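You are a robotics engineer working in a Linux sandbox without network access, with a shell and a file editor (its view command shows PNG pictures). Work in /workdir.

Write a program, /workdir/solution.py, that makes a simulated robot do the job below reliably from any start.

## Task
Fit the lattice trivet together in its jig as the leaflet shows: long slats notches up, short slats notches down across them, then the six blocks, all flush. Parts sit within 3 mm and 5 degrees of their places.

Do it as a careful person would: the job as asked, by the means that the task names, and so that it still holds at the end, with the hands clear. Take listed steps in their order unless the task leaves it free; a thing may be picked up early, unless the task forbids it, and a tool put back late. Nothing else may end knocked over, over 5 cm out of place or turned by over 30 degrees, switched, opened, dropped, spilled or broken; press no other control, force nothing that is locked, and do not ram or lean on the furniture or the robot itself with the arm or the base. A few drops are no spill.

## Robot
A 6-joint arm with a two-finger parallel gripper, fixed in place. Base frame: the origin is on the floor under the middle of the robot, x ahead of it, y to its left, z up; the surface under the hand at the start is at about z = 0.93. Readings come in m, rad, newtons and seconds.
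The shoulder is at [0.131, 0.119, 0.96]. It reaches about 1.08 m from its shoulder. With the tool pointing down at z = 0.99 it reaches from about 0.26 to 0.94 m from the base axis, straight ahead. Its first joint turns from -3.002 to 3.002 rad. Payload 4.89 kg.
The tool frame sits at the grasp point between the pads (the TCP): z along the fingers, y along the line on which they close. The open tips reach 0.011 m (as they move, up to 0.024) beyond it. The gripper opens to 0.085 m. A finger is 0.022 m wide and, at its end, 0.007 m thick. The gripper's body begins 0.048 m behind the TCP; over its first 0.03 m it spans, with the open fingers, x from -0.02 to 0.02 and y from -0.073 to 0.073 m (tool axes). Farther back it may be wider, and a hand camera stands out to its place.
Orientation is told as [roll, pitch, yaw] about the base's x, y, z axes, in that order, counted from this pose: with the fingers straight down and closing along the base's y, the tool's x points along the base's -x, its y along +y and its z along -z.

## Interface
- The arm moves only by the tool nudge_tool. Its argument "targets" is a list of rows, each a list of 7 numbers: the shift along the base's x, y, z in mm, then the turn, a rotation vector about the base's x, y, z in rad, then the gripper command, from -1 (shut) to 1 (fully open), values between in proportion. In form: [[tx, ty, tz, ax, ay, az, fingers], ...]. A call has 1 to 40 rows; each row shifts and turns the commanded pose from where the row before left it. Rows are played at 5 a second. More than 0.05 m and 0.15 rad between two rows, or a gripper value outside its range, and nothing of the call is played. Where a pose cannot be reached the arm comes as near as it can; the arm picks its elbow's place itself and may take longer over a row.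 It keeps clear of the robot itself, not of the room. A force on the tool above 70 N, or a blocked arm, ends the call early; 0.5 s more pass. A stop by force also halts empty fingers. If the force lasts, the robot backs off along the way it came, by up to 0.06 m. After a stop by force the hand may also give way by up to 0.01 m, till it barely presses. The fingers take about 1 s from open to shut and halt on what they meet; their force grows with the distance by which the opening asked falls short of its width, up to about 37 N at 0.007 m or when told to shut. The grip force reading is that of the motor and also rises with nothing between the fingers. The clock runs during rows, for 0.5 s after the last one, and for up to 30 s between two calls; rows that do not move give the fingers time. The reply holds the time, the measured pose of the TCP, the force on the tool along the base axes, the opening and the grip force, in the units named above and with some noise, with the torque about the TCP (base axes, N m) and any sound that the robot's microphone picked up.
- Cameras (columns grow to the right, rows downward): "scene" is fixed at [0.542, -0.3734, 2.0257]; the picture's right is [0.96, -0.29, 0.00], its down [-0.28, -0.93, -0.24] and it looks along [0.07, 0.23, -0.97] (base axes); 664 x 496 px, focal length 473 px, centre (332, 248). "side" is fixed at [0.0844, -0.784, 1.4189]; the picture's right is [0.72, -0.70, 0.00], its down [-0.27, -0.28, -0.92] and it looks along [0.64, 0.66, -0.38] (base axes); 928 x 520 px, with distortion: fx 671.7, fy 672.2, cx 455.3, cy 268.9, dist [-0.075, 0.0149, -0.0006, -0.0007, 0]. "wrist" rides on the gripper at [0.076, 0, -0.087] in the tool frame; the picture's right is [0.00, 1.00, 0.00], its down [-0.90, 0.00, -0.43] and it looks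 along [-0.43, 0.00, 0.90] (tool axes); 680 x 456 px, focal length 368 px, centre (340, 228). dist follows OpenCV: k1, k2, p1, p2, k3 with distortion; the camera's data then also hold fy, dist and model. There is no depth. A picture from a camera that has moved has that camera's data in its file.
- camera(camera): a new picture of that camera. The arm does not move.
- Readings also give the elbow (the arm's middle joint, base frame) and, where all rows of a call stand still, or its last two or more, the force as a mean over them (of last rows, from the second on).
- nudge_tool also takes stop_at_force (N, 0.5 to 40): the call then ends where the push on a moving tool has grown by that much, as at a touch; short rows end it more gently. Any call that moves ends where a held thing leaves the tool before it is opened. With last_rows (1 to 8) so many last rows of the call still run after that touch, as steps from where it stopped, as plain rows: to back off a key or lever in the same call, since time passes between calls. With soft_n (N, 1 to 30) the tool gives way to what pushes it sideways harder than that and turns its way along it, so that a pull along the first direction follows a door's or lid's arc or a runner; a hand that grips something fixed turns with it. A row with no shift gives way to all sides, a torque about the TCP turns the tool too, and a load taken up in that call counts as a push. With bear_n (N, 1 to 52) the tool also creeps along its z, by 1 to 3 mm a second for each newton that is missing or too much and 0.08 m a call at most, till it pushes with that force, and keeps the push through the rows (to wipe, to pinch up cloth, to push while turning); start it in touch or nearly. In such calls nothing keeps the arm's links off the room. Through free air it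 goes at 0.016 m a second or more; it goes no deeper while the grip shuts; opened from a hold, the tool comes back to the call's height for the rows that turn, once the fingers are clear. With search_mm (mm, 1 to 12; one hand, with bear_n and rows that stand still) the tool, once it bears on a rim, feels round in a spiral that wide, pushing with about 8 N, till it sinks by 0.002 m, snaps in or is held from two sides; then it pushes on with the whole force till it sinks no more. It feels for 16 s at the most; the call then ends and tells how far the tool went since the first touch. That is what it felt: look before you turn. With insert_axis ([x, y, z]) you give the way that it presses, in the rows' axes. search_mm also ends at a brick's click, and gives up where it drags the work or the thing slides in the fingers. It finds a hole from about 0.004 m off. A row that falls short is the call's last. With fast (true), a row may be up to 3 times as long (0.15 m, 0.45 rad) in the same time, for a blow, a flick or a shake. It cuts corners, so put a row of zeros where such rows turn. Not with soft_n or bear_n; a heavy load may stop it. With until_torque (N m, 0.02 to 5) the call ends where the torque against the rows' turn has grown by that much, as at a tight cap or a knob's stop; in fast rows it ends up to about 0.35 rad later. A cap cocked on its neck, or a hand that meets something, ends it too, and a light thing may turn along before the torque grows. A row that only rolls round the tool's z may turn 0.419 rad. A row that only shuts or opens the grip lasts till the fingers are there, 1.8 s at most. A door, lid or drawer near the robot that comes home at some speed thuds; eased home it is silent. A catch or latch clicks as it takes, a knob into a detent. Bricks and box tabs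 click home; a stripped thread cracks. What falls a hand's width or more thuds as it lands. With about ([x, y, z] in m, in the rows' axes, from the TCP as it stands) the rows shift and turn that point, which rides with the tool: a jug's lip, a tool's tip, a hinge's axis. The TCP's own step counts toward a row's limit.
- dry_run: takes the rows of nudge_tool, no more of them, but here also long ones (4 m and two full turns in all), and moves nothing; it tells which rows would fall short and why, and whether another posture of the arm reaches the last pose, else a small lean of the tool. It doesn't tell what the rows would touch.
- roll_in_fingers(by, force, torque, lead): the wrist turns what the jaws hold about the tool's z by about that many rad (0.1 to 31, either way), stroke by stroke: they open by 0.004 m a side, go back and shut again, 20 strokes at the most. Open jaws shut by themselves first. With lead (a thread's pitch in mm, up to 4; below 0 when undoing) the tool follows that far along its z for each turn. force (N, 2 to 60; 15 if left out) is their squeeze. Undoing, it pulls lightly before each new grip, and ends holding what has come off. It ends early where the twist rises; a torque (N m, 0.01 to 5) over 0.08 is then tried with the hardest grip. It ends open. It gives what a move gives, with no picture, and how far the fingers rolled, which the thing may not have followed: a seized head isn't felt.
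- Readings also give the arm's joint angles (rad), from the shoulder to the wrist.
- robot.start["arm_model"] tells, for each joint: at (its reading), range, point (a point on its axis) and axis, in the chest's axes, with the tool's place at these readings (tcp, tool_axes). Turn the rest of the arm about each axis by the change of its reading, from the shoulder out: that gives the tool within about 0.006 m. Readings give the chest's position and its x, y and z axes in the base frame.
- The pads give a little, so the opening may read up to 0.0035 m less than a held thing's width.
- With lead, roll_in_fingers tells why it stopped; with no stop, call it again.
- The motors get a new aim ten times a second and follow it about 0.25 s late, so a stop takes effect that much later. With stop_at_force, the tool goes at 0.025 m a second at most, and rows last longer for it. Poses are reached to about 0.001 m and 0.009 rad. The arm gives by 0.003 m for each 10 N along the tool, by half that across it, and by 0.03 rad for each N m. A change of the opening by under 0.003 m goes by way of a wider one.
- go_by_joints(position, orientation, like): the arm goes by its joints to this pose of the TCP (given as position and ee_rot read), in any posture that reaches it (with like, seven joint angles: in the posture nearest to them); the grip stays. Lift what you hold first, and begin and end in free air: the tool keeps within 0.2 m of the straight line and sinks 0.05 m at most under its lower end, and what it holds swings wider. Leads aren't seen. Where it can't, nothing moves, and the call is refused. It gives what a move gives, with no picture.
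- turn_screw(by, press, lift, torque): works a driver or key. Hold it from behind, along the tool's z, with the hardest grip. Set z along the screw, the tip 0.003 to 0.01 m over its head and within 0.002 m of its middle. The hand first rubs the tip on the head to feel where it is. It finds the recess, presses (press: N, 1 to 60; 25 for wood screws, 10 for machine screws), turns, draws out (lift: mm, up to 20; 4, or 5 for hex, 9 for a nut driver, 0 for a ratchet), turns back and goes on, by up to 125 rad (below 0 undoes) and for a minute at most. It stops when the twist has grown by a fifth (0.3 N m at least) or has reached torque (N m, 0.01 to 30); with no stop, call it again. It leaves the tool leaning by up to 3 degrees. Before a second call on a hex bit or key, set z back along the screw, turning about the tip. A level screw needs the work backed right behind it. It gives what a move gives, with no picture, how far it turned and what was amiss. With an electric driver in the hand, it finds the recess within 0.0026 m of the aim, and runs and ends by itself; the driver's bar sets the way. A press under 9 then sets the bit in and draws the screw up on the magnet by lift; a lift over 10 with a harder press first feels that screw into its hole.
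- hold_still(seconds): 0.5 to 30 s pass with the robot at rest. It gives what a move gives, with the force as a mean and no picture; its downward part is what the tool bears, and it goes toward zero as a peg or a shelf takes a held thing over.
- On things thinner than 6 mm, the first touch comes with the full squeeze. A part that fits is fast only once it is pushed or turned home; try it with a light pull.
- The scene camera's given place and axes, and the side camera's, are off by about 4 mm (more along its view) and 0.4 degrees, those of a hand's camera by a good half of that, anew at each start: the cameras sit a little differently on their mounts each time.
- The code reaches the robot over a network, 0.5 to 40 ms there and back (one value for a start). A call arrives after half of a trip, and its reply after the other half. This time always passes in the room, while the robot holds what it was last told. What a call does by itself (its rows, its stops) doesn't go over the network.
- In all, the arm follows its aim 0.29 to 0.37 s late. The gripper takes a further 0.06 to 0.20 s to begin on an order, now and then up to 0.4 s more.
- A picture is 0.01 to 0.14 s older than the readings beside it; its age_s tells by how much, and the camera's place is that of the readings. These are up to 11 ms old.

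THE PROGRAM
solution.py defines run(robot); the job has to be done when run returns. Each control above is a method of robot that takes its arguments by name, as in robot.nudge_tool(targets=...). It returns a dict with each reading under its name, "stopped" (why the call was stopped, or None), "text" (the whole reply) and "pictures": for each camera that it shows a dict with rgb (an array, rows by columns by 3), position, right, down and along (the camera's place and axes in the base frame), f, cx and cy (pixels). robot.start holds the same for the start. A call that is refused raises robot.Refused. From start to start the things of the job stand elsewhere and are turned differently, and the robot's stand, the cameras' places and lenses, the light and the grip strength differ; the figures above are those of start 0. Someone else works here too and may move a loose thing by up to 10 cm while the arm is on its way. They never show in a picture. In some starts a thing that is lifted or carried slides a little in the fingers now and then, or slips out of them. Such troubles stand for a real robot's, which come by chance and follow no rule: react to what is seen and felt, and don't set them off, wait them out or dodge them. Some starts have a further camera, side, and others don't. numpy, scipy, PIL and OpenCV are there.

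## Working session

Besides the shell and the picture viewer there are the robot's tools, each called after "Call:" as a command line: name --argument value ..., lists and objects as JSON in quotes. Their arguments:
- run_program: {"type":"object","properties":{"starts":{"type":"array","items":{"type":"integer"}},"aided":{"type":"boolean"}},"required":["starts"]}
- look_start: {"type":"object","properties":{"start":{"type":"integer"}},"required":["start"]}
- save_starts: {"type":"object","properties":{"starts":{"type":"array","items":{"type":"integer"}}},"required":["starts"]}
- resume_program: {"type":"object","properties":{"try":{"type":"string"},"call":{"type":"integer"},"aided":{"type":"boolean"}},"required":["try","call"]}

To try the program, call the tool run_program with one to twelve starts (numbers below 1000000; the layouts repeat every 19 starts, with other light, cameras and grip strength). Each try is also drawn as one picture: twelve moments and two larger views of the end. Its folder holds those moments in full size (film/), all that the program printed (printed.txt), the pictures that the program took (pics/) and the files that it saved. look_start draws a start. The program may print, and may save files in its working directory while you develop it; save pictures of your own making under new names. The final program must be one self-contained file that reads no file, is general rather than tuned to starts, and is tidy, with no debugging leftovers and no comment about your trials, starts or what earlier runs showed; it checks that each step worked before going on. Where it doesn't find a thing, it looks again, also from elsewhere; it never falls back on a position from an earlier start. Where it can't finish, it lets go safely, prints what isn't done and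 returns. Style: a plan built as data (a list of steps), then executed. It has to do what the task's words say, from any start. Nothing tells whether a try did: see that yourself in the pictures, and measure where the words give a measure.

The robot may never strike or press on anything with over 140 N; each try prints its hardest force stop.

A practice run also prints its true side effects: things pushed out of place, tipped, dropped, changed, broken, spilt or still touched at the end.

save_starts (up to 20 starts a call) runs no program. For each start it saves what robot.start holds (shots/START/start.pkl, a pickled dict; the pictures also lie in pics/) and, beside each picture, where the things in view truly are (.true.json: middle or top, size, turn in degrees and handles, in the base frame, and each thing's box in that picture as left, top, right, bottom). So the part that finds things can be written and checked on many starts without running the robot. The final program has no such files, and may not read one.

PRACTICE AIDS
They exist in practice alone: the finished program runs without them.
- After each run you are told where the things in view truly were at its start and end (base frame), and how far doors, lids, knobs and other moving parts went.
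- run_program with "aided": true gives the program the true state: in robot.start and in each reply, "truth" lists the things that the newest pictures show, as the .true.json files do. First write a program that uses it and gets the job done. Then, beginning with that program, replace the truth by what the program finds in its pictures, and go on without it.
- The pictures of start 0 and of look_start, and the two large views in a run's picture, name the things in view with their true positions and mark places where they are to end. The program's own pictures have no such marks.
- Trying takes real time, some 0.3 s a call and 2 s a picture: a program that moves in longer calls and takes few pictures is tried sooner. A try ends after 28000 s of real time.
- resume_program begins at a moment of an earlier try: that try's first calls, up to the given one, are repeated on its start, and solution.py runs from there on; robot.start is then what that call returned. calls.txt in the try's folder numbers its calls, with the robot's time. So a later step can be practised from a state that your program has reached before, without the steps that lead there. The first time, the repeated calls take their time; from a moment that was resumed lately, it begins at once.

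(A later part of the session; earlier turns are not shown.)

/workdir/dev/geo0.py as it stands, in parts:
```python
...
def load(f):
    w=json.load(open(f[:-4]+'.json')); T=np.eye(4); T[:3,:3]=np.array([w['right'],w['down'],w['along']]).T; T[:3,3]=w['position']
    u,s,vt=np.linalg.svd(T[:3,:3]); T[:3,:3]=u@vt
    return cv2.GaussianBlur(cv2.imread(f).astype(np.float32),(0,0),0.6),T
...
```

```bash
cd /workdir && cat dev/p2_arm.py dev/x_collect.py dev/common.py
```

```text
# ---------------------------------------------------------------- the arm

class Trouble(Exception):
    """A step did not go as it should; the text says what was seen or felt."""


def tool_pose(place, yaw=0.0, lean=(0.0, 0.0)):
    """The tool turned by yaw about the vertical, then leant about the base's x and y."""
    return frame(place, turn([*lean, 0.0]) @ turn(yaw * Z) @ DOWN)


def yaw_and_lean(pose):
    axis = np.cross(-Z, pose[:3, 2])
    lean = unit(axis) * angle_between(-Z, pose[:3, 2])
    return heading(turn(-lean) @ -pose[:3, 0]), lean[:2]


def tip_depth(opening):
    """How far the fingertips reach beyond the TCP; they swing forward as they close."""
    return np.sqrt(57.0 ** 2 - (opening / 2 - 5.5) ** 2) - 32.6


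class Arm:
    """Moves the hand along straight lines and keeps track of the commanded pose."""

    def __init__(self, robot):
        self.robot, self.reply = robot, robot.start
        self.aim, self.fingers = self.pose, 1.0
        model = robot.start["arm_model"]
        points = 1000 * (np.array(model["point"]) + robot.start["chest position"])
        axes = np.array(model["axis"])
        self.shoulder = points[0]
        self.span = sum(np.linalg.norm(np.cross(points[b] - points[a], axes[1]))
                        for a, b in ((1, 3), (3, 4)))
        self.sideways = (points[5] - points[0]) @ axes[1]
        self.wrist_link = abs((points[6] - points[5]) @ axes[5])
        self.hand_length = (self.pose[:3, 3] - points[5]) @ self.pose[:3, 2]

    @property
    def pose(self):
        axes = Rotation.from_euler("xyz", self.reply["ee_rot"]).as_matrix() @ DOWN
        return frame(1000 * np.array(self.reply["position"]), axes)

    @property
    def opening(self):
        return 1000 * self.reply["opening"]

    def wrist(self, pose):
        """The middles of the three wrist joints, from the hand back, and the last one's angle."""
        last = pose[:3, 3] - self.hand_length * pose[:3, 2]
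        out = last - self.shoulder
        swing = heading(out) - np.arcsin(min(1.0, self.sideways / np.hypot(*out[:2])))
        across = np.array([-np.sin(swing), np.cos(swing), 0.0])
        link = unit(np.cross(pose[:3, 2], across))
        middle = last - self.wrist_link * link
        twist = np.arctan2(link @ pose[:3, 1], -link @ pose[:3, 0])
        return np.array([last, middle, middle - self.sideways * across]), twist

    def spare_reach(self, pose):
        return self.span - 4.0 - np.linalg.norm(self.wrist(pose)[0][2] - self.shoulder)

    def leant(self, pose, pivot=None):
        """The pose leant outward about the pivot, just as far as the arm needs to reach it."""
        pivot = pose[:3, 3] if pivot is None else pivot
        axis, result = unit(np.cross(pose[:3, 3] - self.shoulder, Z)), pose
        for angle in np.arange(0.0, 0.8, 0.005):
            result = frame(pivot, turn(angle * axis)) @ shifted(pose, -pivot)
            if self.spare_reach(result) >= 0:
                break
        return result

    def line(self, start, goal, step):
        """Poses from start to goal, at most step apart; the yaw never takes the way round the back."""
        a, b = (np.r_[p[:3, 3], np.hstack(yaw_and_lean(p))] for p in (start, goal))
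        swing = abs(b[3] - a[3]) + np.linalg.norm(b[4:] - a[4:])
        count = int(max(np.linalg.norm(b[:3] - a[:3]) / step, swing / min(0.12, step / 60))) + 1
        states = [a + (b - a) * k / count for k in range(1, count + 1)]
        return [self.leant(tool_pose(s[:3], s[3], s[4:])) for s in states]

    def play(self, poses, **options):
        """Plays one row for each pose. Returns why the call was stopped, or None."""
        rows = []
        for pose in poses:
            step = step_between(self.aim, pose)
            pieces = int(max(np.linalg.norm(step[:3]) / 48, np.linalg.norm(step[3:]) / 0.145)) + 1
            rows += [[*map(float, step / pieces), self.fingers]] * pieces
            self.aim = pose
        for first in range(0, len(rows), 40):
            self.reply = self.robot.nudge_tool(targets=rows[first:first + 40], **options)
            if self.reply["stopped"]:
                self.aim = self.pose
                return self.reply["stopped"]
        return None

    def go(self, *goals, step=35.0):
        """Goes through the goals in free air and comes to rest at the last."""
        poses = [self.aim]
        for goal in goals:
            poses += self.line(poses[-1], goal, step)
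        stopped = self.play(poses[1:] + poses[-1:] * 2)
        if stopped:
            raise Trouble("the arm was stopped on its way: " + stopped)

    def set_opening(self, width):
        self.fingers = float(np.clip(width / 42.5 - 1, -1, 1))
        self.play([self.aim] * 2)
import json
def run(robot):
    arm=Arm(robot); truth=robot.start['truth']
    if isinstance(truth,dict): truth=truth['things']
    log=[]
    def snap(tag):
        robot.camera(camera='wrist'); log.append(dict(tag=tag,pose=arm.pose.tolist(),opening=arm.opening)); json.dump(log,open('log.json','w'))
    w=robot.start['pictures']['scene']
    y,x=np.meshgrid(np.arange(-800,800,5.),np.arange(350,1250,5.)); P=np.dstack([x,y,x*0+941])
    q=(P-w['position']*1000)@np.array([w['right'],w['down'],w['along']]).T; uv=(q[...,:2]/q[...,2:]*w['f']+[w['cx'],w['cy']]).astype(np.float32)
    im=cv2.remap(w['rgb'].astype(np.float32),uv[...,0],uv[...,1],cv2.INTER_LINEAR,borderValue=(0,0,0))
    L=np.log(im+8); g=L[...,1]-0.75*L[...,0]-0.25*L[...,2]; g[im.sum(2)==0]=np.nan
    g=np.nan_to_num(np.clip(g-np.nanmedian(g),-0.0,0.2))
    a=cv2.boxFilter(g,-1,(148,68),normalize=False); b=cv2.boxFilter(g,-1,(168,88),normalize=False)
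    sc=a/(148*68)-(b-a)/(168*88-148*68); mat=P[np.unravel_index(sc.argmax(),sc.shape)]
    def aimed(c,dist,yaw=0,lean=(0,0),v=150):
        T=tool_pose([0,0,0],yaw,lean); a=np.radians(25.5)+np.arctan((v-228)/368.2)
        T[:3,3]=c-T[:3,:3]@(np.array([76,0,-87])+dist*np.array([-np.sin(a),0,np.cos(a)])); return arm.leant(T,c)
    k=1
    for x in (-230,-60,100):
        for y in (-380,-140,100,320)[::k]:
            arm.go(aimed(mat+[x,y,0],340,0,(y/1000,0))); snap('survey')
        k=-k
    jig=[t for t in truth if 'jig' in t['name']][0]; c=np.array(jig['centre'])*1000
    for yaw,lean in ((1.5,(0,0)),(0.6,(0.3,-0.1)),(0,(0,0.15)),(0,(0,-0.4)),(-0.6,(-0.3,-0.1)),(-1.5,(0,0))):
        arm.go(aimed(c,250,yaw,lean)); snap('calib')
    odd=[t for t in truth if t['tilt']>0]+[truth[3],truth[-1],truth[5]]
    done=[]; arm.set_opening(45)
    for t in sorted(odd,key=lambda t:t['centre'][1]):
        if t['centre'] in done: continue
        done.append(t['centre']); c=np.array(t['centre'])*1000
        yaw=(np.radians(t['yaw'])+np.pi/2)%np.pi-np.pi/2 if 'slat' in t['name'] else 0
        arm.go(aimed(c,205,yaw)); snap('look '+json.dumps(t['centre']))
        T=tool_pose(c+65*Z,yaw)
        arm.go(arm.leant(T,c)); snap('near '+json.dumps(t['centre']))
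        arm.go(shifted(arm.aim,40*Z))
import json,pickle,numpy as np,cv2
MATC={0:(830,-120),1:(780,-20),2:(730,-20),3:(730,-70),4:(730,-70),5:(780,30),6:(780,-20),7:(780,30),8:(730,-20),9:(780,30),10:(830,80),11:(830,30),12:(780,30),13:(730,30),14:(780,-20),15:(830,-20),16:(830,-20),17:(730,30),18:(880,-20)}
def start(s): return pickle.load(open(f'/workdir/shots/{s}/start.pkl','rb'))
def truth(s): return json.load(open(f'/workdir/shots/{s}/pics/000_scene.true.json'))['things']
```

```bash
cd /workdir && cat dev/geo0.py; ls runs; ls runs/007_start0 runs/007_start0/pics | head -80
```

```text
"""first measurement of the jig by rectifying views of start 4"""
import numpy as np, cv2, json, glob
from scipy.spatial.transform import Rotation as Rot
from scipy.optimize import least_squares
def load(f):
    w=json.load(open(f[:-4]+'.json')); T=np.eye(4); T[:3,:3]=np.array([w['right'],w['down'],w['along']]).T; T[:3,3]=w['position']
    u,s,vt=np.linalg.svd(T[:3,:3]); T[:3,:3]=u@vt
    return cv2.GaussianBlur(cv2.imread(f).astype(np.float32),(0,0),0.6),T
V=[load(f'runs/003_start4/pics/{k}_wrist.png') for k in ['002','014','016','018','021','023','026','028','032','035']]+[load(f'runs/004_start4/pics/{k}_wrist.png') for k in ['038','043','050','064','070']]
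def se3(x):
    T=np.eye(4); T[:3,:3]=Rot.from_rotvec(x[3:]).as_matrix(); T[:3,3]=x[:3]; return T
X,Y,Z=np.eye(3)
def box_edges(lo,hi,bev={},skip=()):
    E=[]
    for a in range(3):
        b,c=[k for k in range(3) if k!=a]
        for sb in (-1,1):
            for sc in (-1,1):
                name='-+'[sb>0]+'xyz'[b]+'-+'[sc>0]+'xyz'[c]
                if any(s in name for s in skip): continue
                p=np.array(lo,float); p[b]=(lo,hi)[sb>0][b]; p[c]=(lo,hi)[sc>0][c]; q=p.copy(); q[a]=hi[a]
                E.append((p,q,np.eye(3)[b]*sb,np.eye(3)[c]*sc,bev.get(name,bev.get('all',0))))
    return E
G=dict(bx=118,by=98,bz=24,bc=1.5,top=32,rin=100.7,rout=114,ry=94,tin=88.5,slot=6.6,tc=1.5,ty=93.5, notch=6.5,nc=1.0,nd=10,L=100,W=6,H=20,Ls=80,sn=6.5,snd=10,z0=941,tout=100.7)
def jig(g):
    B=[((-g['bx'],-g['by'],0),(g['bx'],g['by'],g['bz']))]; E=box_edges(*B[0],{'all':g['bc']})
    for s in (-1,1):
        xs=sorted((s*g['rin'],s*g['rout'])); B.append(((xs[0],-g['ry'],g['bz']),(xs[1],g['ry'],g['top']))); E+=box_edges(*B[-1],skip=('-z',))
        xs=sorted((s*g['tin'],s*g['tout']))
        for k in range(5):
            y0=max(-100+40*k+g['slot'],-g['ty']) if k else -g['ty']; y1=-60+40*k-g['slot'] if k<4 else g['ty']
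            B.append(((xs[0],y0,g['bz']),(xs[1],y1,g['top']))); E+=box_edges(*B[-1],{'-y+z':g['tc'],'+y+z':g['tc']},skip=('-+'[s>0]+'x',))
    return B,E
def slat(L,W,H,cs,n,nd,nc,up):
    xs=[-L]+[c+s*n for c in cs for s in(-1,1)]+[L]
    pr=[(-L,0,0),(L,0,0),(L,H,0)]
    for c in cs[::-1]: pr+=[(c+n,H,nc),(c+n,H-nd,0),(c-n,H-nd,0),(c-n,H,nc)]
    pr.append((-L,H,0))
    E=[];N=[]
    for a,b in zip(pr,pr[1:]+pr[:1]):
        d=np.array([b[0]-a[0],0,b[1]-a[1]]); N.append(np.array([d[2],0,-d[0]])/np.linalg.norm(d))
        for s in(-1,1): E.append((np.array([a[0],s*W,a[1]]),np.array([b[0],s*W,b[1]]),N[-1],s*Y,0))
    for i,a in enumerate(pr): E.append((np.array([a[0],-W,a[1]]),np.array([a[0],W,a[1]]),N[i-1],N[i],a[2]))
    B=[((-L,-W,0),(L,W,H-nd))]+[((xs[i],-W,H-nd),(xs[i+1],W,H)) for i in range(0,len(xs),2)]
    if not up:
        f=np.array([1,1,-1]); E=[(p*f+H*Z,q*f+H*Z,a*f,b*f,c) for p,q,a,b,c in E]; B=[((l[0],l[1],H-h[2]),(h[0],h[1],H-l[2])) for l,h in B]
    return B,E
def objs(g):
    lo=slat(g['L'],g['W'],g['H'],[-80,-40,0,40,80],g['notch'],g['nd'],g['nc'],True)
    sh=slat(g['Ls'],g['W'],g['H'],[-60,-20,20,60],g['sn'],g['snd'],g['nc'],False)
    return [jig(g),lo,lo,lo,sh]
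poses0=np.array([[730,-70,-np.pi/2],[740,95,0],[740,140,0],[740,185,0],[750,-275,0]],float)
keys=list(G); counts=None
def world(x):
    global counts
    g=dict(zip(keys,x[6+15:])); P=x[6:21].reshape(5,3); out=[]; OB=[]
    O=objs(g)
    if counts is None: counts=[[max(1,int((np.linalg.norm(e[1]-e[0])-4)/2.5)) for e in E] for B,E in O]
    for (B,E),p,cn in zip(O,P,counts):
        T=se3(np.array([p[0],p[1],g['z0'],0,0,p[2]])); OB.append((T,np.array(B,float)))
        for (a,b,n1,n2,c),n in zip(E,cn):
            l=np.linalg.norm(b-a); t=(b-a)/l; s=2+(l-4)*(np.arange(n)+.5)/n
            R=T[:3,:3]
            out.append(np.hstack([(a+s[:,None]*t)@R.T+T[:3,3],np.tile(np.r_[R@t,R@n1,R@n2,c],(n,1))]))
    return np.vstack(out),OB
def cam(x,T):
    T=T.copy(); T[:3,3]*=1000; return T@se3(x[:6])
def proj(C,P):
    q=(P-C[:3,3])@C[:3,:3]; return q[:,:2]/q[:,2:]*368.2+[339.5,227.5],q[:,2]
def adj(S,C):
    P,n1,n2,c=S[:,:3],S[:,6:9],S[:,9:12],S[:,12:13]; v=C[:3,3]-P
    f1=((v*n1).sum(1)>0)[:,None]; f2=((v*n2).sum(1)>0)[:,None]; fb=((v*(n1+n2)).sum(1)>0)[:,None]
    off=np.where(f1&f2,(n1+n2)/2,np.where(f1==fb,n1,n2))
    return P-c*off,(f1|f2)[:,0],((f1&f2)&(c>0))[:,0]
def measure(x,rng):
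    S,OB=world(x); M=[]
    for im,T in V:
        C=cam(x,T); P,ok,soft=adj(S,C); uv,d=proj(C,P)
        ok&=(d>30)&(uv[:,0]>8)&(uv[:,0]<672)&(uv[:,1]>8)&(uv[:,1]<448)&~((uv[:,1]>285)&(abs(uv[:,0]-336)>118))&~soft
        for To,B in OB:
            p=(S[:,:3]-To[:3,3])@To[:3,:3]; dd=(C[:3,3]-To[:3,3])@To[:3,:3]-p
            t0=(B[:,0]+.05-p[:,None])/dd[:,None]; t1=(B[:,1]-.05-p[:,None])/dd[:,None]
            a=np.minimum(t0,t1).max(2); b=np.maximum(t0,t1).min(2); ok&=~((b>a)&(b>0)).any(1)
        i=np.nonzero(ok)[0]
        if len(i)==0: M.append((i,0,0)); continue
        t=proj(C,P[i]+S[i,3:6])[0]-uv[i]; t/=np.linalg.norm(t,axis=1)[:,None]; n=np.c_[-t[:,1],t[:,0]]
        s=np.arange(-rng-1,rng+1.01,.5); q=(uv[i,None]+s[:,None]*n[:,None]).astype(np.float32)
        pr=cv2.remap(im,q[...,0],q[...,1],cv2.INTER_LINEAR); gr=np.linalg.norm(pr[:,2:]-pr[:,:-2],axis=2); s=s[1:-1]
        pk=(gr[:,1:-1]>=gr[:,:-2])&(gr[:,1:-1]>gr[:,2:]); k=np.argmax(gr[:,1:-1]*pk*np.exp(-.5*(s[1:-1]/rng*1.2)**2),1)+1; r=np.arange(len(i))
        a,b,c=gr[r,k-1],gr[r,k],gr[r,k+1]; off=s[k]+.25*(a-c)/np.minimum(a-2*b+c,-1e-6); good=pk[r,k-1]&(b>9)
        M.append((i[good],(uv[i]+off[:,None]*n)[good],n[good]))
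    return M
def res(x,M):
    S,_=world(x); out=[]
    for (im,T),(i,m,n) in zip(V,M):
        if len(i)==0: continue
        C=cam(x,T); out.append(((proj(C,adj(S[i],C)[0])[0]-m)*n).sum(1))
    return np.concatenate(out)
x0=np.r_[np.zeros(6),poses0.ravel(),[G[k] for k in keys]]; x=x0.copy()
sig=np.r_[[3]*3,[.02]*3,[2,2,.01]*5,[2]*len(keys)]
for it,rng in enumerate([10,10,8,6,5,4,3,3,2,2,2]):
    M=measure(x,rng); r=res(x,M); free=np.arange(len(x)) if it>2 else np.arange(6)
    J=np.array([(res(x+np.eye(len(x))[k]*sig[k]*1e-3,M)-r)*1e3 for k in free]).T
    d=np.zeros(len(free))
    for _ in range(6):
        w=1/(1+((r+J@d)/(rng/5))**2); d=-np.linalg.solve(J.T@(J*w[:,None])+np.eye(len(free)),J.T@(w*r)+((x-x0)/sig)[free])
    x[free]+=d*sig[free]; print(rng,len(r),np.median(abs(r)))
print(np.round(x[:6],4),np.round(x[6:21].reshape(5,3)-poses0,3),{k:round(float(v),2) for k,v in zip(keys,x[21:])})
S,_=world(x); M=measure(x,2); T=[]
for k in (1,10,11,6):
    im=cv2.resize(V[k][0],None,fx=2,fy=2,interpolation=cv2.INTER_CUBIC).clip(0,255).astype(np.uint8); C=cam(x,V[k][1])
    for u in proj(C,adj(S[M[k][0]],C)[0])[0]: cv2.circle(im,tuple(np.round((u*2+.5)*16).astype(int)),12,(0,255,0),-1,cv2.LINE_AA,4)
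    T.append(im[:600])
cv2.imwrite('view/a.png',np.vstack(T[:2]+[T[3]]))
002_start1
003_start4
004_start4
005_start7
006_start0
006_start1
006_start10
006_start2
006_start3
006_start8
007_start0
007_start1
007_start11
007_start14
007_start18
007_start2
007_start3
007_start8
runs/007_start0:
calls.txt
film
film.png
log.json
pics
printed.txt
solution.py

runs/007_start0/pics:
000_scene.json
000_scene.png
000_side.json
000_side.png
000_wrist.json
000_wrist.png
002_wrist.json
002_wrist.png
005_wrist.json
005_wrist.png
007_wrist.json
007_wrist.png
009_wrist.json
009_wrist.png
012_wrist.json
012_wrist.png
014_wrist.json
014_wrist.png
016_wrist.json
016_wrist.png
019_wrist.json
019_wrist.png
021_wrist.json
021_wrist.png
023_wrist.json
023_wrist.png
026_wrist.json
026_wrist.png
028_wrist.json
028_wrist.png
031_wrist.json
031_wrist.png
033_wrist.json
033_wrist.png
036_wrist.json
036_wrist.png
038_wrist.json
038_wrist.png
040_wrist.json
040_wrist.png
043_wrist.json
043_wrist.png
047_wrist.json
047_wrist.png
049_wrist.json
049_wrist.png
053_wrist.json
053_wrist.png
055_wrist.json
055_wrist.png
059_wrist.json
059_wrist.png
061_wrist.json
061_wrist.png
064_wrist.json
064_wrist.png
067_wrist.json
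067_wrist.png
071_wrist.json
071_wrist.png
073_wrist.json
073_wrist.png
```

```bash
cd /workdir && cat > dev/sheet.py <<'EOF'
import sys,glob,cv2,numpy as np
def sheet(files,out,cols=4,scale=0.6):
    ims=[cv2.resize(cv2.imread(f),None,fx=scale,fy=scale,interpolation=cv2.INTER_AREA) for f in files]
    for im,f in zip(ims,files): cv2.putText(im,f.split('/')[-1][:3],(3,14),0,0.5,(255,255,255),1)
    while len(ims)%cols: ims.append(ims[0]*0)
    cv2.imwrite(out,np.vstack([np.hstack(ims[i:i+cols]) for i in range(0,len(ims),cols)]))
if __name__=='__main__':
    fs=sorted(glob.glob(f'/workdir/runs/{sys.argv[1]}/pics/*_wrist.png'))
    a,b=int(sys.argv[2]),int(sys.argv[3])
    sheet(fs[a:b],'/workdir/view/a.png',int(sys.argv[4]) if len(sys.argv)>4 else 4,float(sys.argv[5]) if len(sys.argv)>5 else 0.6)
EOF
python3 dev/sheet.py 007_start0 1 19 4 0.6; python3 -c "
import json
for t in json.load(open('shots/0/pics/000_scene.true.json'))['things']: print(t)
"; head -c 1500 truth_all.txt
```

```text
{'name': 'trivet jig', 'centre': [0.87, -0.123, 0.957], 'size': [0.236, 0.196, 0.032], 'yaw': -170.0, 'tilt': 0, 'foot_top_z': [0.941, 0.973], 'box': [372, 165, 500, 280]}
{'name': 'long walnut slat', 'centre': [0.84, 0.045, 0.951], 'size': [0.2, 0.012, 0.02], 'yaw': 0.0, 'tilt': 0, 'foot_top_z': [0.941, 0.961], 'box': [361, 148, 440, 177]}
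{'name': 'long maple slat', 'centre': [0.84, 0.09, 0.951], 'size': [0.2, 0.012, 0.02], 'yaw': 0.0, 'tilt': 0, 'foot_top_z': [0.941, 0.961], 'box': [355, 132, 434, 161]}
{'name': 'long maple slat', 'centre': [0.646, 0.209, 0.94], 'size': [0.2, 0.012, 0.02], 'yaw': -91.0, 'tilt': 0, 'foot_top_z': [0.93, 0.95], 'box': [294, 91, 319, 165]}
{'name': 'long walnut slat', 'centre': [0.925, 0.16, 0.951], 'size': [0.2, 0.012, 0.02], 'yaw': -170.0, 'tilt': 0, 'foot_top_z': [0.941, 0.961], 'box': [381, 93, 454, 133]}
{'name': 'short walnut slat', 'centre': [0.621, -0.252, 0.94], 'size': [0.16, 0.012, 0.02], 'yaw': 83.0, 'tilt': 0, 'foot_top_z': [0.93, 0.95], 'box': [342, 269, 360, 340]}
{'name': 'short maple slat', 'centre': [0.892, -0.328, 0.951], 'size': [0.16, 0.012, 0.02], 'yaw': -169.0, 'tilt': 0, 'foot_top_z': [0.941, 0.961], 'box': [442, 282, 507, 320]}
{'name': 'short maple slat', 'centre': [0.749, -0.441, 0.951], 'size': [0.16, 0.012, 0.02], 'yaw': -91.0, 'tilt': 0, 'foot_top_z': [0.941, 0.961], 'box': [417, 333, 447, 406]}
{'name': 'short maple slat', 'centre': [0.839, -0.549, 0.94], 'size': [0.16, 0.012, 0.02], 'yaw': -140.0, 'tilt': 0, 'foot_top_z': [0.93, 0.95], 'box': [465, 372, 507, 440]}
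{'name': 'short walnut slat', 'centre': [0.666, -0.463, 0.951], 'size': [0.16, 0.012, 0.02], 'yaw': -95.0, 'tilt': 0, 'foot_top_z': [0.941, 0.961], 'box': [388, 353, 411, 429]}
{'name': 'padauk inlay block', 'centre': [0.65, -0.011, 0.947], 'size': [0.027, 0.027, 0.02], 'yaw': -55.0, 'tilt': 28, 'foot_top_z': [0.929, 0.965], 'box': [324, 197, 341, 213]}
{'name': 'padauk inlay block', 'centre': [0.685, -0.133, 0.951], 'size': [0.027, 0.027, 0.02], 'yaw': -33.0, 'tilt': 0, 'foot_top_z': [0.941, 0.961], 'box': [355, 240, 369, 255]}
{'name': 'padauk inlay block', 'centre': [0.633, -0.055, 0.943], 'size': [0.027, 0.027, 0.02], 'yaw': -93.0, 'tilt': 90, 'foot_top_z': [0.93, 0.957], 'box': [326, 216, 337, 231]}
{'name': 'padauk inlay block', 'centre': [0.906, -0.399, 0.951], 'size': [0.027, 0.027, 0.02], 'yaw': -171.0, 'tilt': 0, 'foot_top_z': [0.941, 0.961], 'box': [482, 322, 500, 338]}
{'name': 'walnut inlay block', 'centre': [0.7, 0.045, 0.951], 'size': [0.027, 0.027, 0.02], 'yaw': -62.0, 'tilt': 0, 'foot_top_z': [0.941, 0.961], 'box': [338, 170, 353, 186]}
{'name': 'walnut inlay block', 'centre': [0.678, -0.253, 0.951], 'size': [0.027, 0.027, 0.02], 'yaw': -34.0, 'tilt': 0, 'foot_top_z': [0.941, 0.961], 'box': [368, 289, 382, 304]}
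== 0 [0.4665, -0.0859, 1.2256] ['scene', 'wrist', 'side'] [('scene', (496, 664), 473), ('wrist', (456, 680), 368), ('side', (520, 928), 672)] [ 0.542  -0.3734  2.0257]
   trivet jig           [0.87, -0.123, 0.957] -170.0 0 [0.941, 0.973] [0.236, 0.196, 0.032]
   long walnut slat     [0.84, 0.045, 0.951] 0.0 0 [0.941, 0.961] 
   long maple slat      [0.84, 0.09, 0.951] 0.0 0 [0.941, 0.961] 
   long maple slat      [0.646, 0.209, 0.94] -91.0 0 [0.93, 0.95] 
   long walnut slat     [0.925, 0.16, 0.951] -170.0 0 [0.941, 0.961] 
   short walnut slat    [0.621, -0.252, 0.94] 83.0 0 [0.93, 0.95] 
   short maple slat     [0.892, -0.328, 0.951] -169.0 0 [0.941, 0.961] 
   short maple slat     [0.749, -0.441, 0.951] -91.0 0 [0.941, 0.961] 
   short maple slat     [0.839, -0.549, 0.94] -140.0 0 [0.93, 0.95] 
   short walnut slat    [0.666, -0.463, 0.951] -95.0 0 [0.941, 0.961] 
   padauk inlay block   [0.65, -0.011, 0.947] -55.0 28 [0.929, 0.965] 
   padauk inlay block   [0.685, -0.133, 0.951] -33.0 0 [0.941, 0.961] 
   padauk inlay block   [0.633, -0.055, 0.943] -93.0 90 [0.93, 0.957] 
   padauk inlay block   [0.906, -0.399, 0.951] -171.0 0 [0.941, 0.961] 
   walnut inlay block   [0.7, 0.045, 0.951] -62.0 0 [0.941, 0.961] 
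   walnut inlay block   [0.678, -0.253, 0.951] -34.0 0 [0.941, 0.961] 
== 1 [0.431, 0.1872, 1.274] ['scene', 'wrist', 'side'] [('scene', (496, 664), 507), ('wrist', (456, 680), 368), ('side', (520, 928), 672)] [0.4826 0.2262 2.0259]
   trivet jig           [0.809, -0
```

View /workdir/view/a.png

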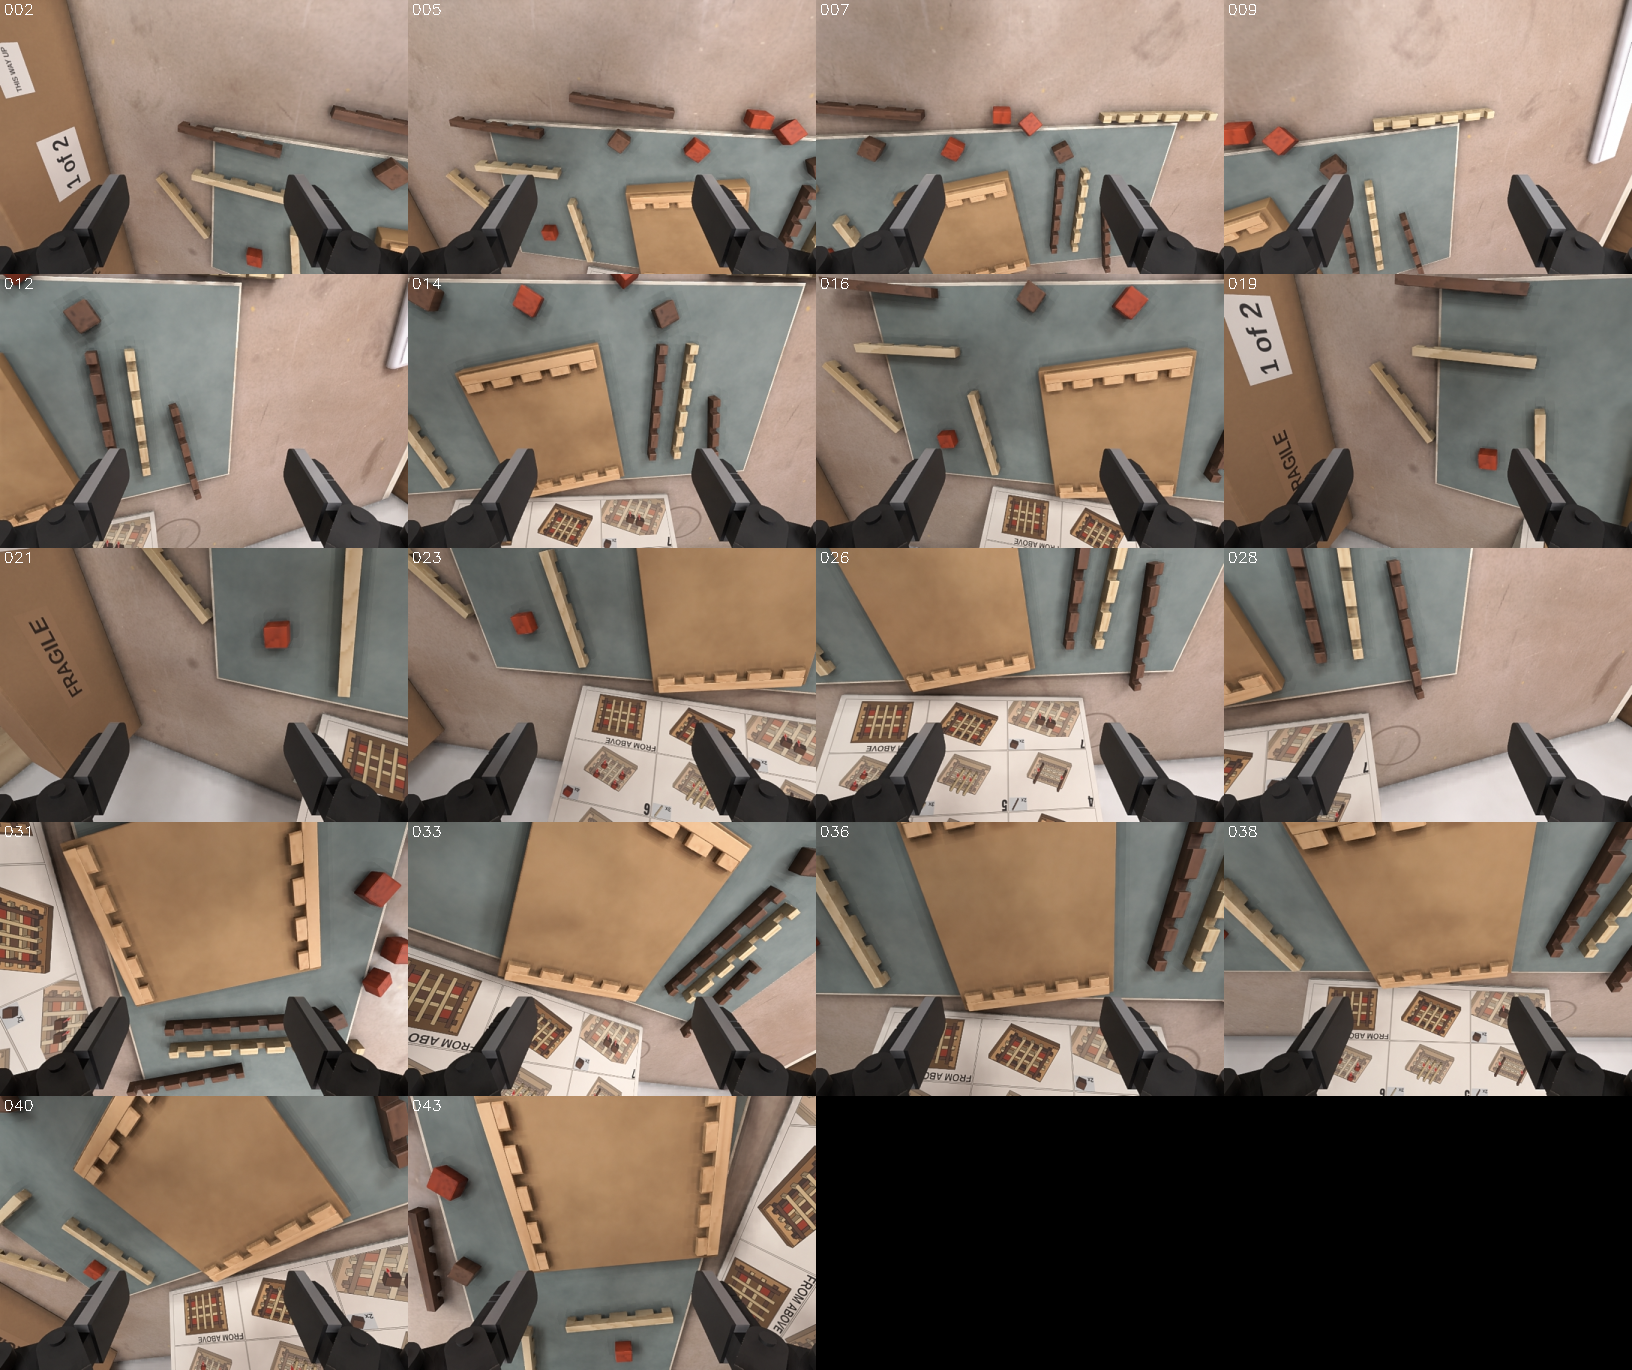

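```bash
cd /workdir && python3 dev/sheet.py 007_start0 19 29 4 0.6; python3 - <<'EOF'
import json,glob
for s in range(19):
    T=json.load(open(f'/workdir/shots/{s}/pics/000_scene.true.json'))['things']
    j=[t for t in T if 'jig' in t['name']][0]
    print(s,len(T),j['centre'],j['yaw'],j['tilt'],j['foot_top_z'],[(t['name'][:9],t['tilt']) for t in T if t['tilt']>0])
EOF
```

```text
0 16 [0.87, -0.123, 0.957] -170.0 0 [0.941, 0.973] [('padauk in', 28), ('padauk in', 90)]
1 16 [0.809, -0.014, 0.957] 9.0 0 [0.941, 0.973] [('padauk in', 90), ('padauk in', 27), ('walnut in', 32)]
2 16 [0.761, -0.046, 0.957] 2.0 0 [0.941, 0.973] [('short map', 90)]
3 16 [0.574, -0.071, 0.957] -8.0 0 [0.941, 0.973] [('short map', 9)]
4 16 [0.73, -0.07, 0.957] -90.0 0 [0.941, 0.973] [('padauk in', 27)]
5 16 [0.702, 0.045, 0.957] 3.0 0 [0.941, 0.973] [('long mapl', 8)]
6 16 [0.78, -0.02, 0.957] -90.0 0 [0.941, 0.973] [('short map', 7), ('padauk in', 26)]
7 16 [0.78, 0.03, 0.957] -90.0 0 [0.941, 0.973] [('short wal', 8), ('padauk in', 24)]
8 16 [0.73, -0.02, 0.957] -90.0 0 [0.941, 0.973] [('long waln', 5), ('short map', 4), ('short wal', 4), ('padauk in', 29), ('padauk in', 28)]
9 16 [0.78, 0.03, 0.957] -90.0 0 [0.941, 0.973] [('long waln', 7), ('short map', 10), ('short map', 12), ('short wal', 6)]
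10 16 [0.83, 0.08, 0.957] -90.0 0 [0.941, 0.973] [('long mapl', 9), ('padauk in', 38), ('padauk in', 90)]
11 16 [0.901, 0.037, 0.957] -87.0 0 [0.941, 0.973] [('short wal', 90), ('short map', 4), ('walnut in', 90)]
12 16 [0.78, 0.03, 0.957] -90.0 0 [0.941, 0.973] [('long mapl', 5), ('short map', 4), ('short map', 7), ('padauk in', 28)]
13 16 [0.754, 0.029, 0.957] -17.0 0 [0.941, 0.973] [('short wal', 16), ('padauk in', 24)]
14 16 [0.78, -0.02, 0.957] -90.0 0 [0.941, 0.973] [('long mapl', 90), ('short map', 4), ('padauk in', 26)]
15 16 [0.83, -0.02, 0.957] -90.0 0 [0.941, 0.973] [('short wal', 8), ('padauk in', 90)]
16 16 [0.83, -0.02, 0.957] -90.0 0 [0.941, 0.973] [('long mapl', 12), ('short wal', 5), ('short map', 7), ('padauk in', 90)]
17 16 [0.73, 0.03, 0.957] -90.0 0 [0.941, 0.973] [('short wal', 13)]
18 16 [0.88, -0.02, 0.957] -90.0 0 [0.941, 0.973] [('long mapl', 6), ('short wal', 90), ('padauk in', 25)]
```

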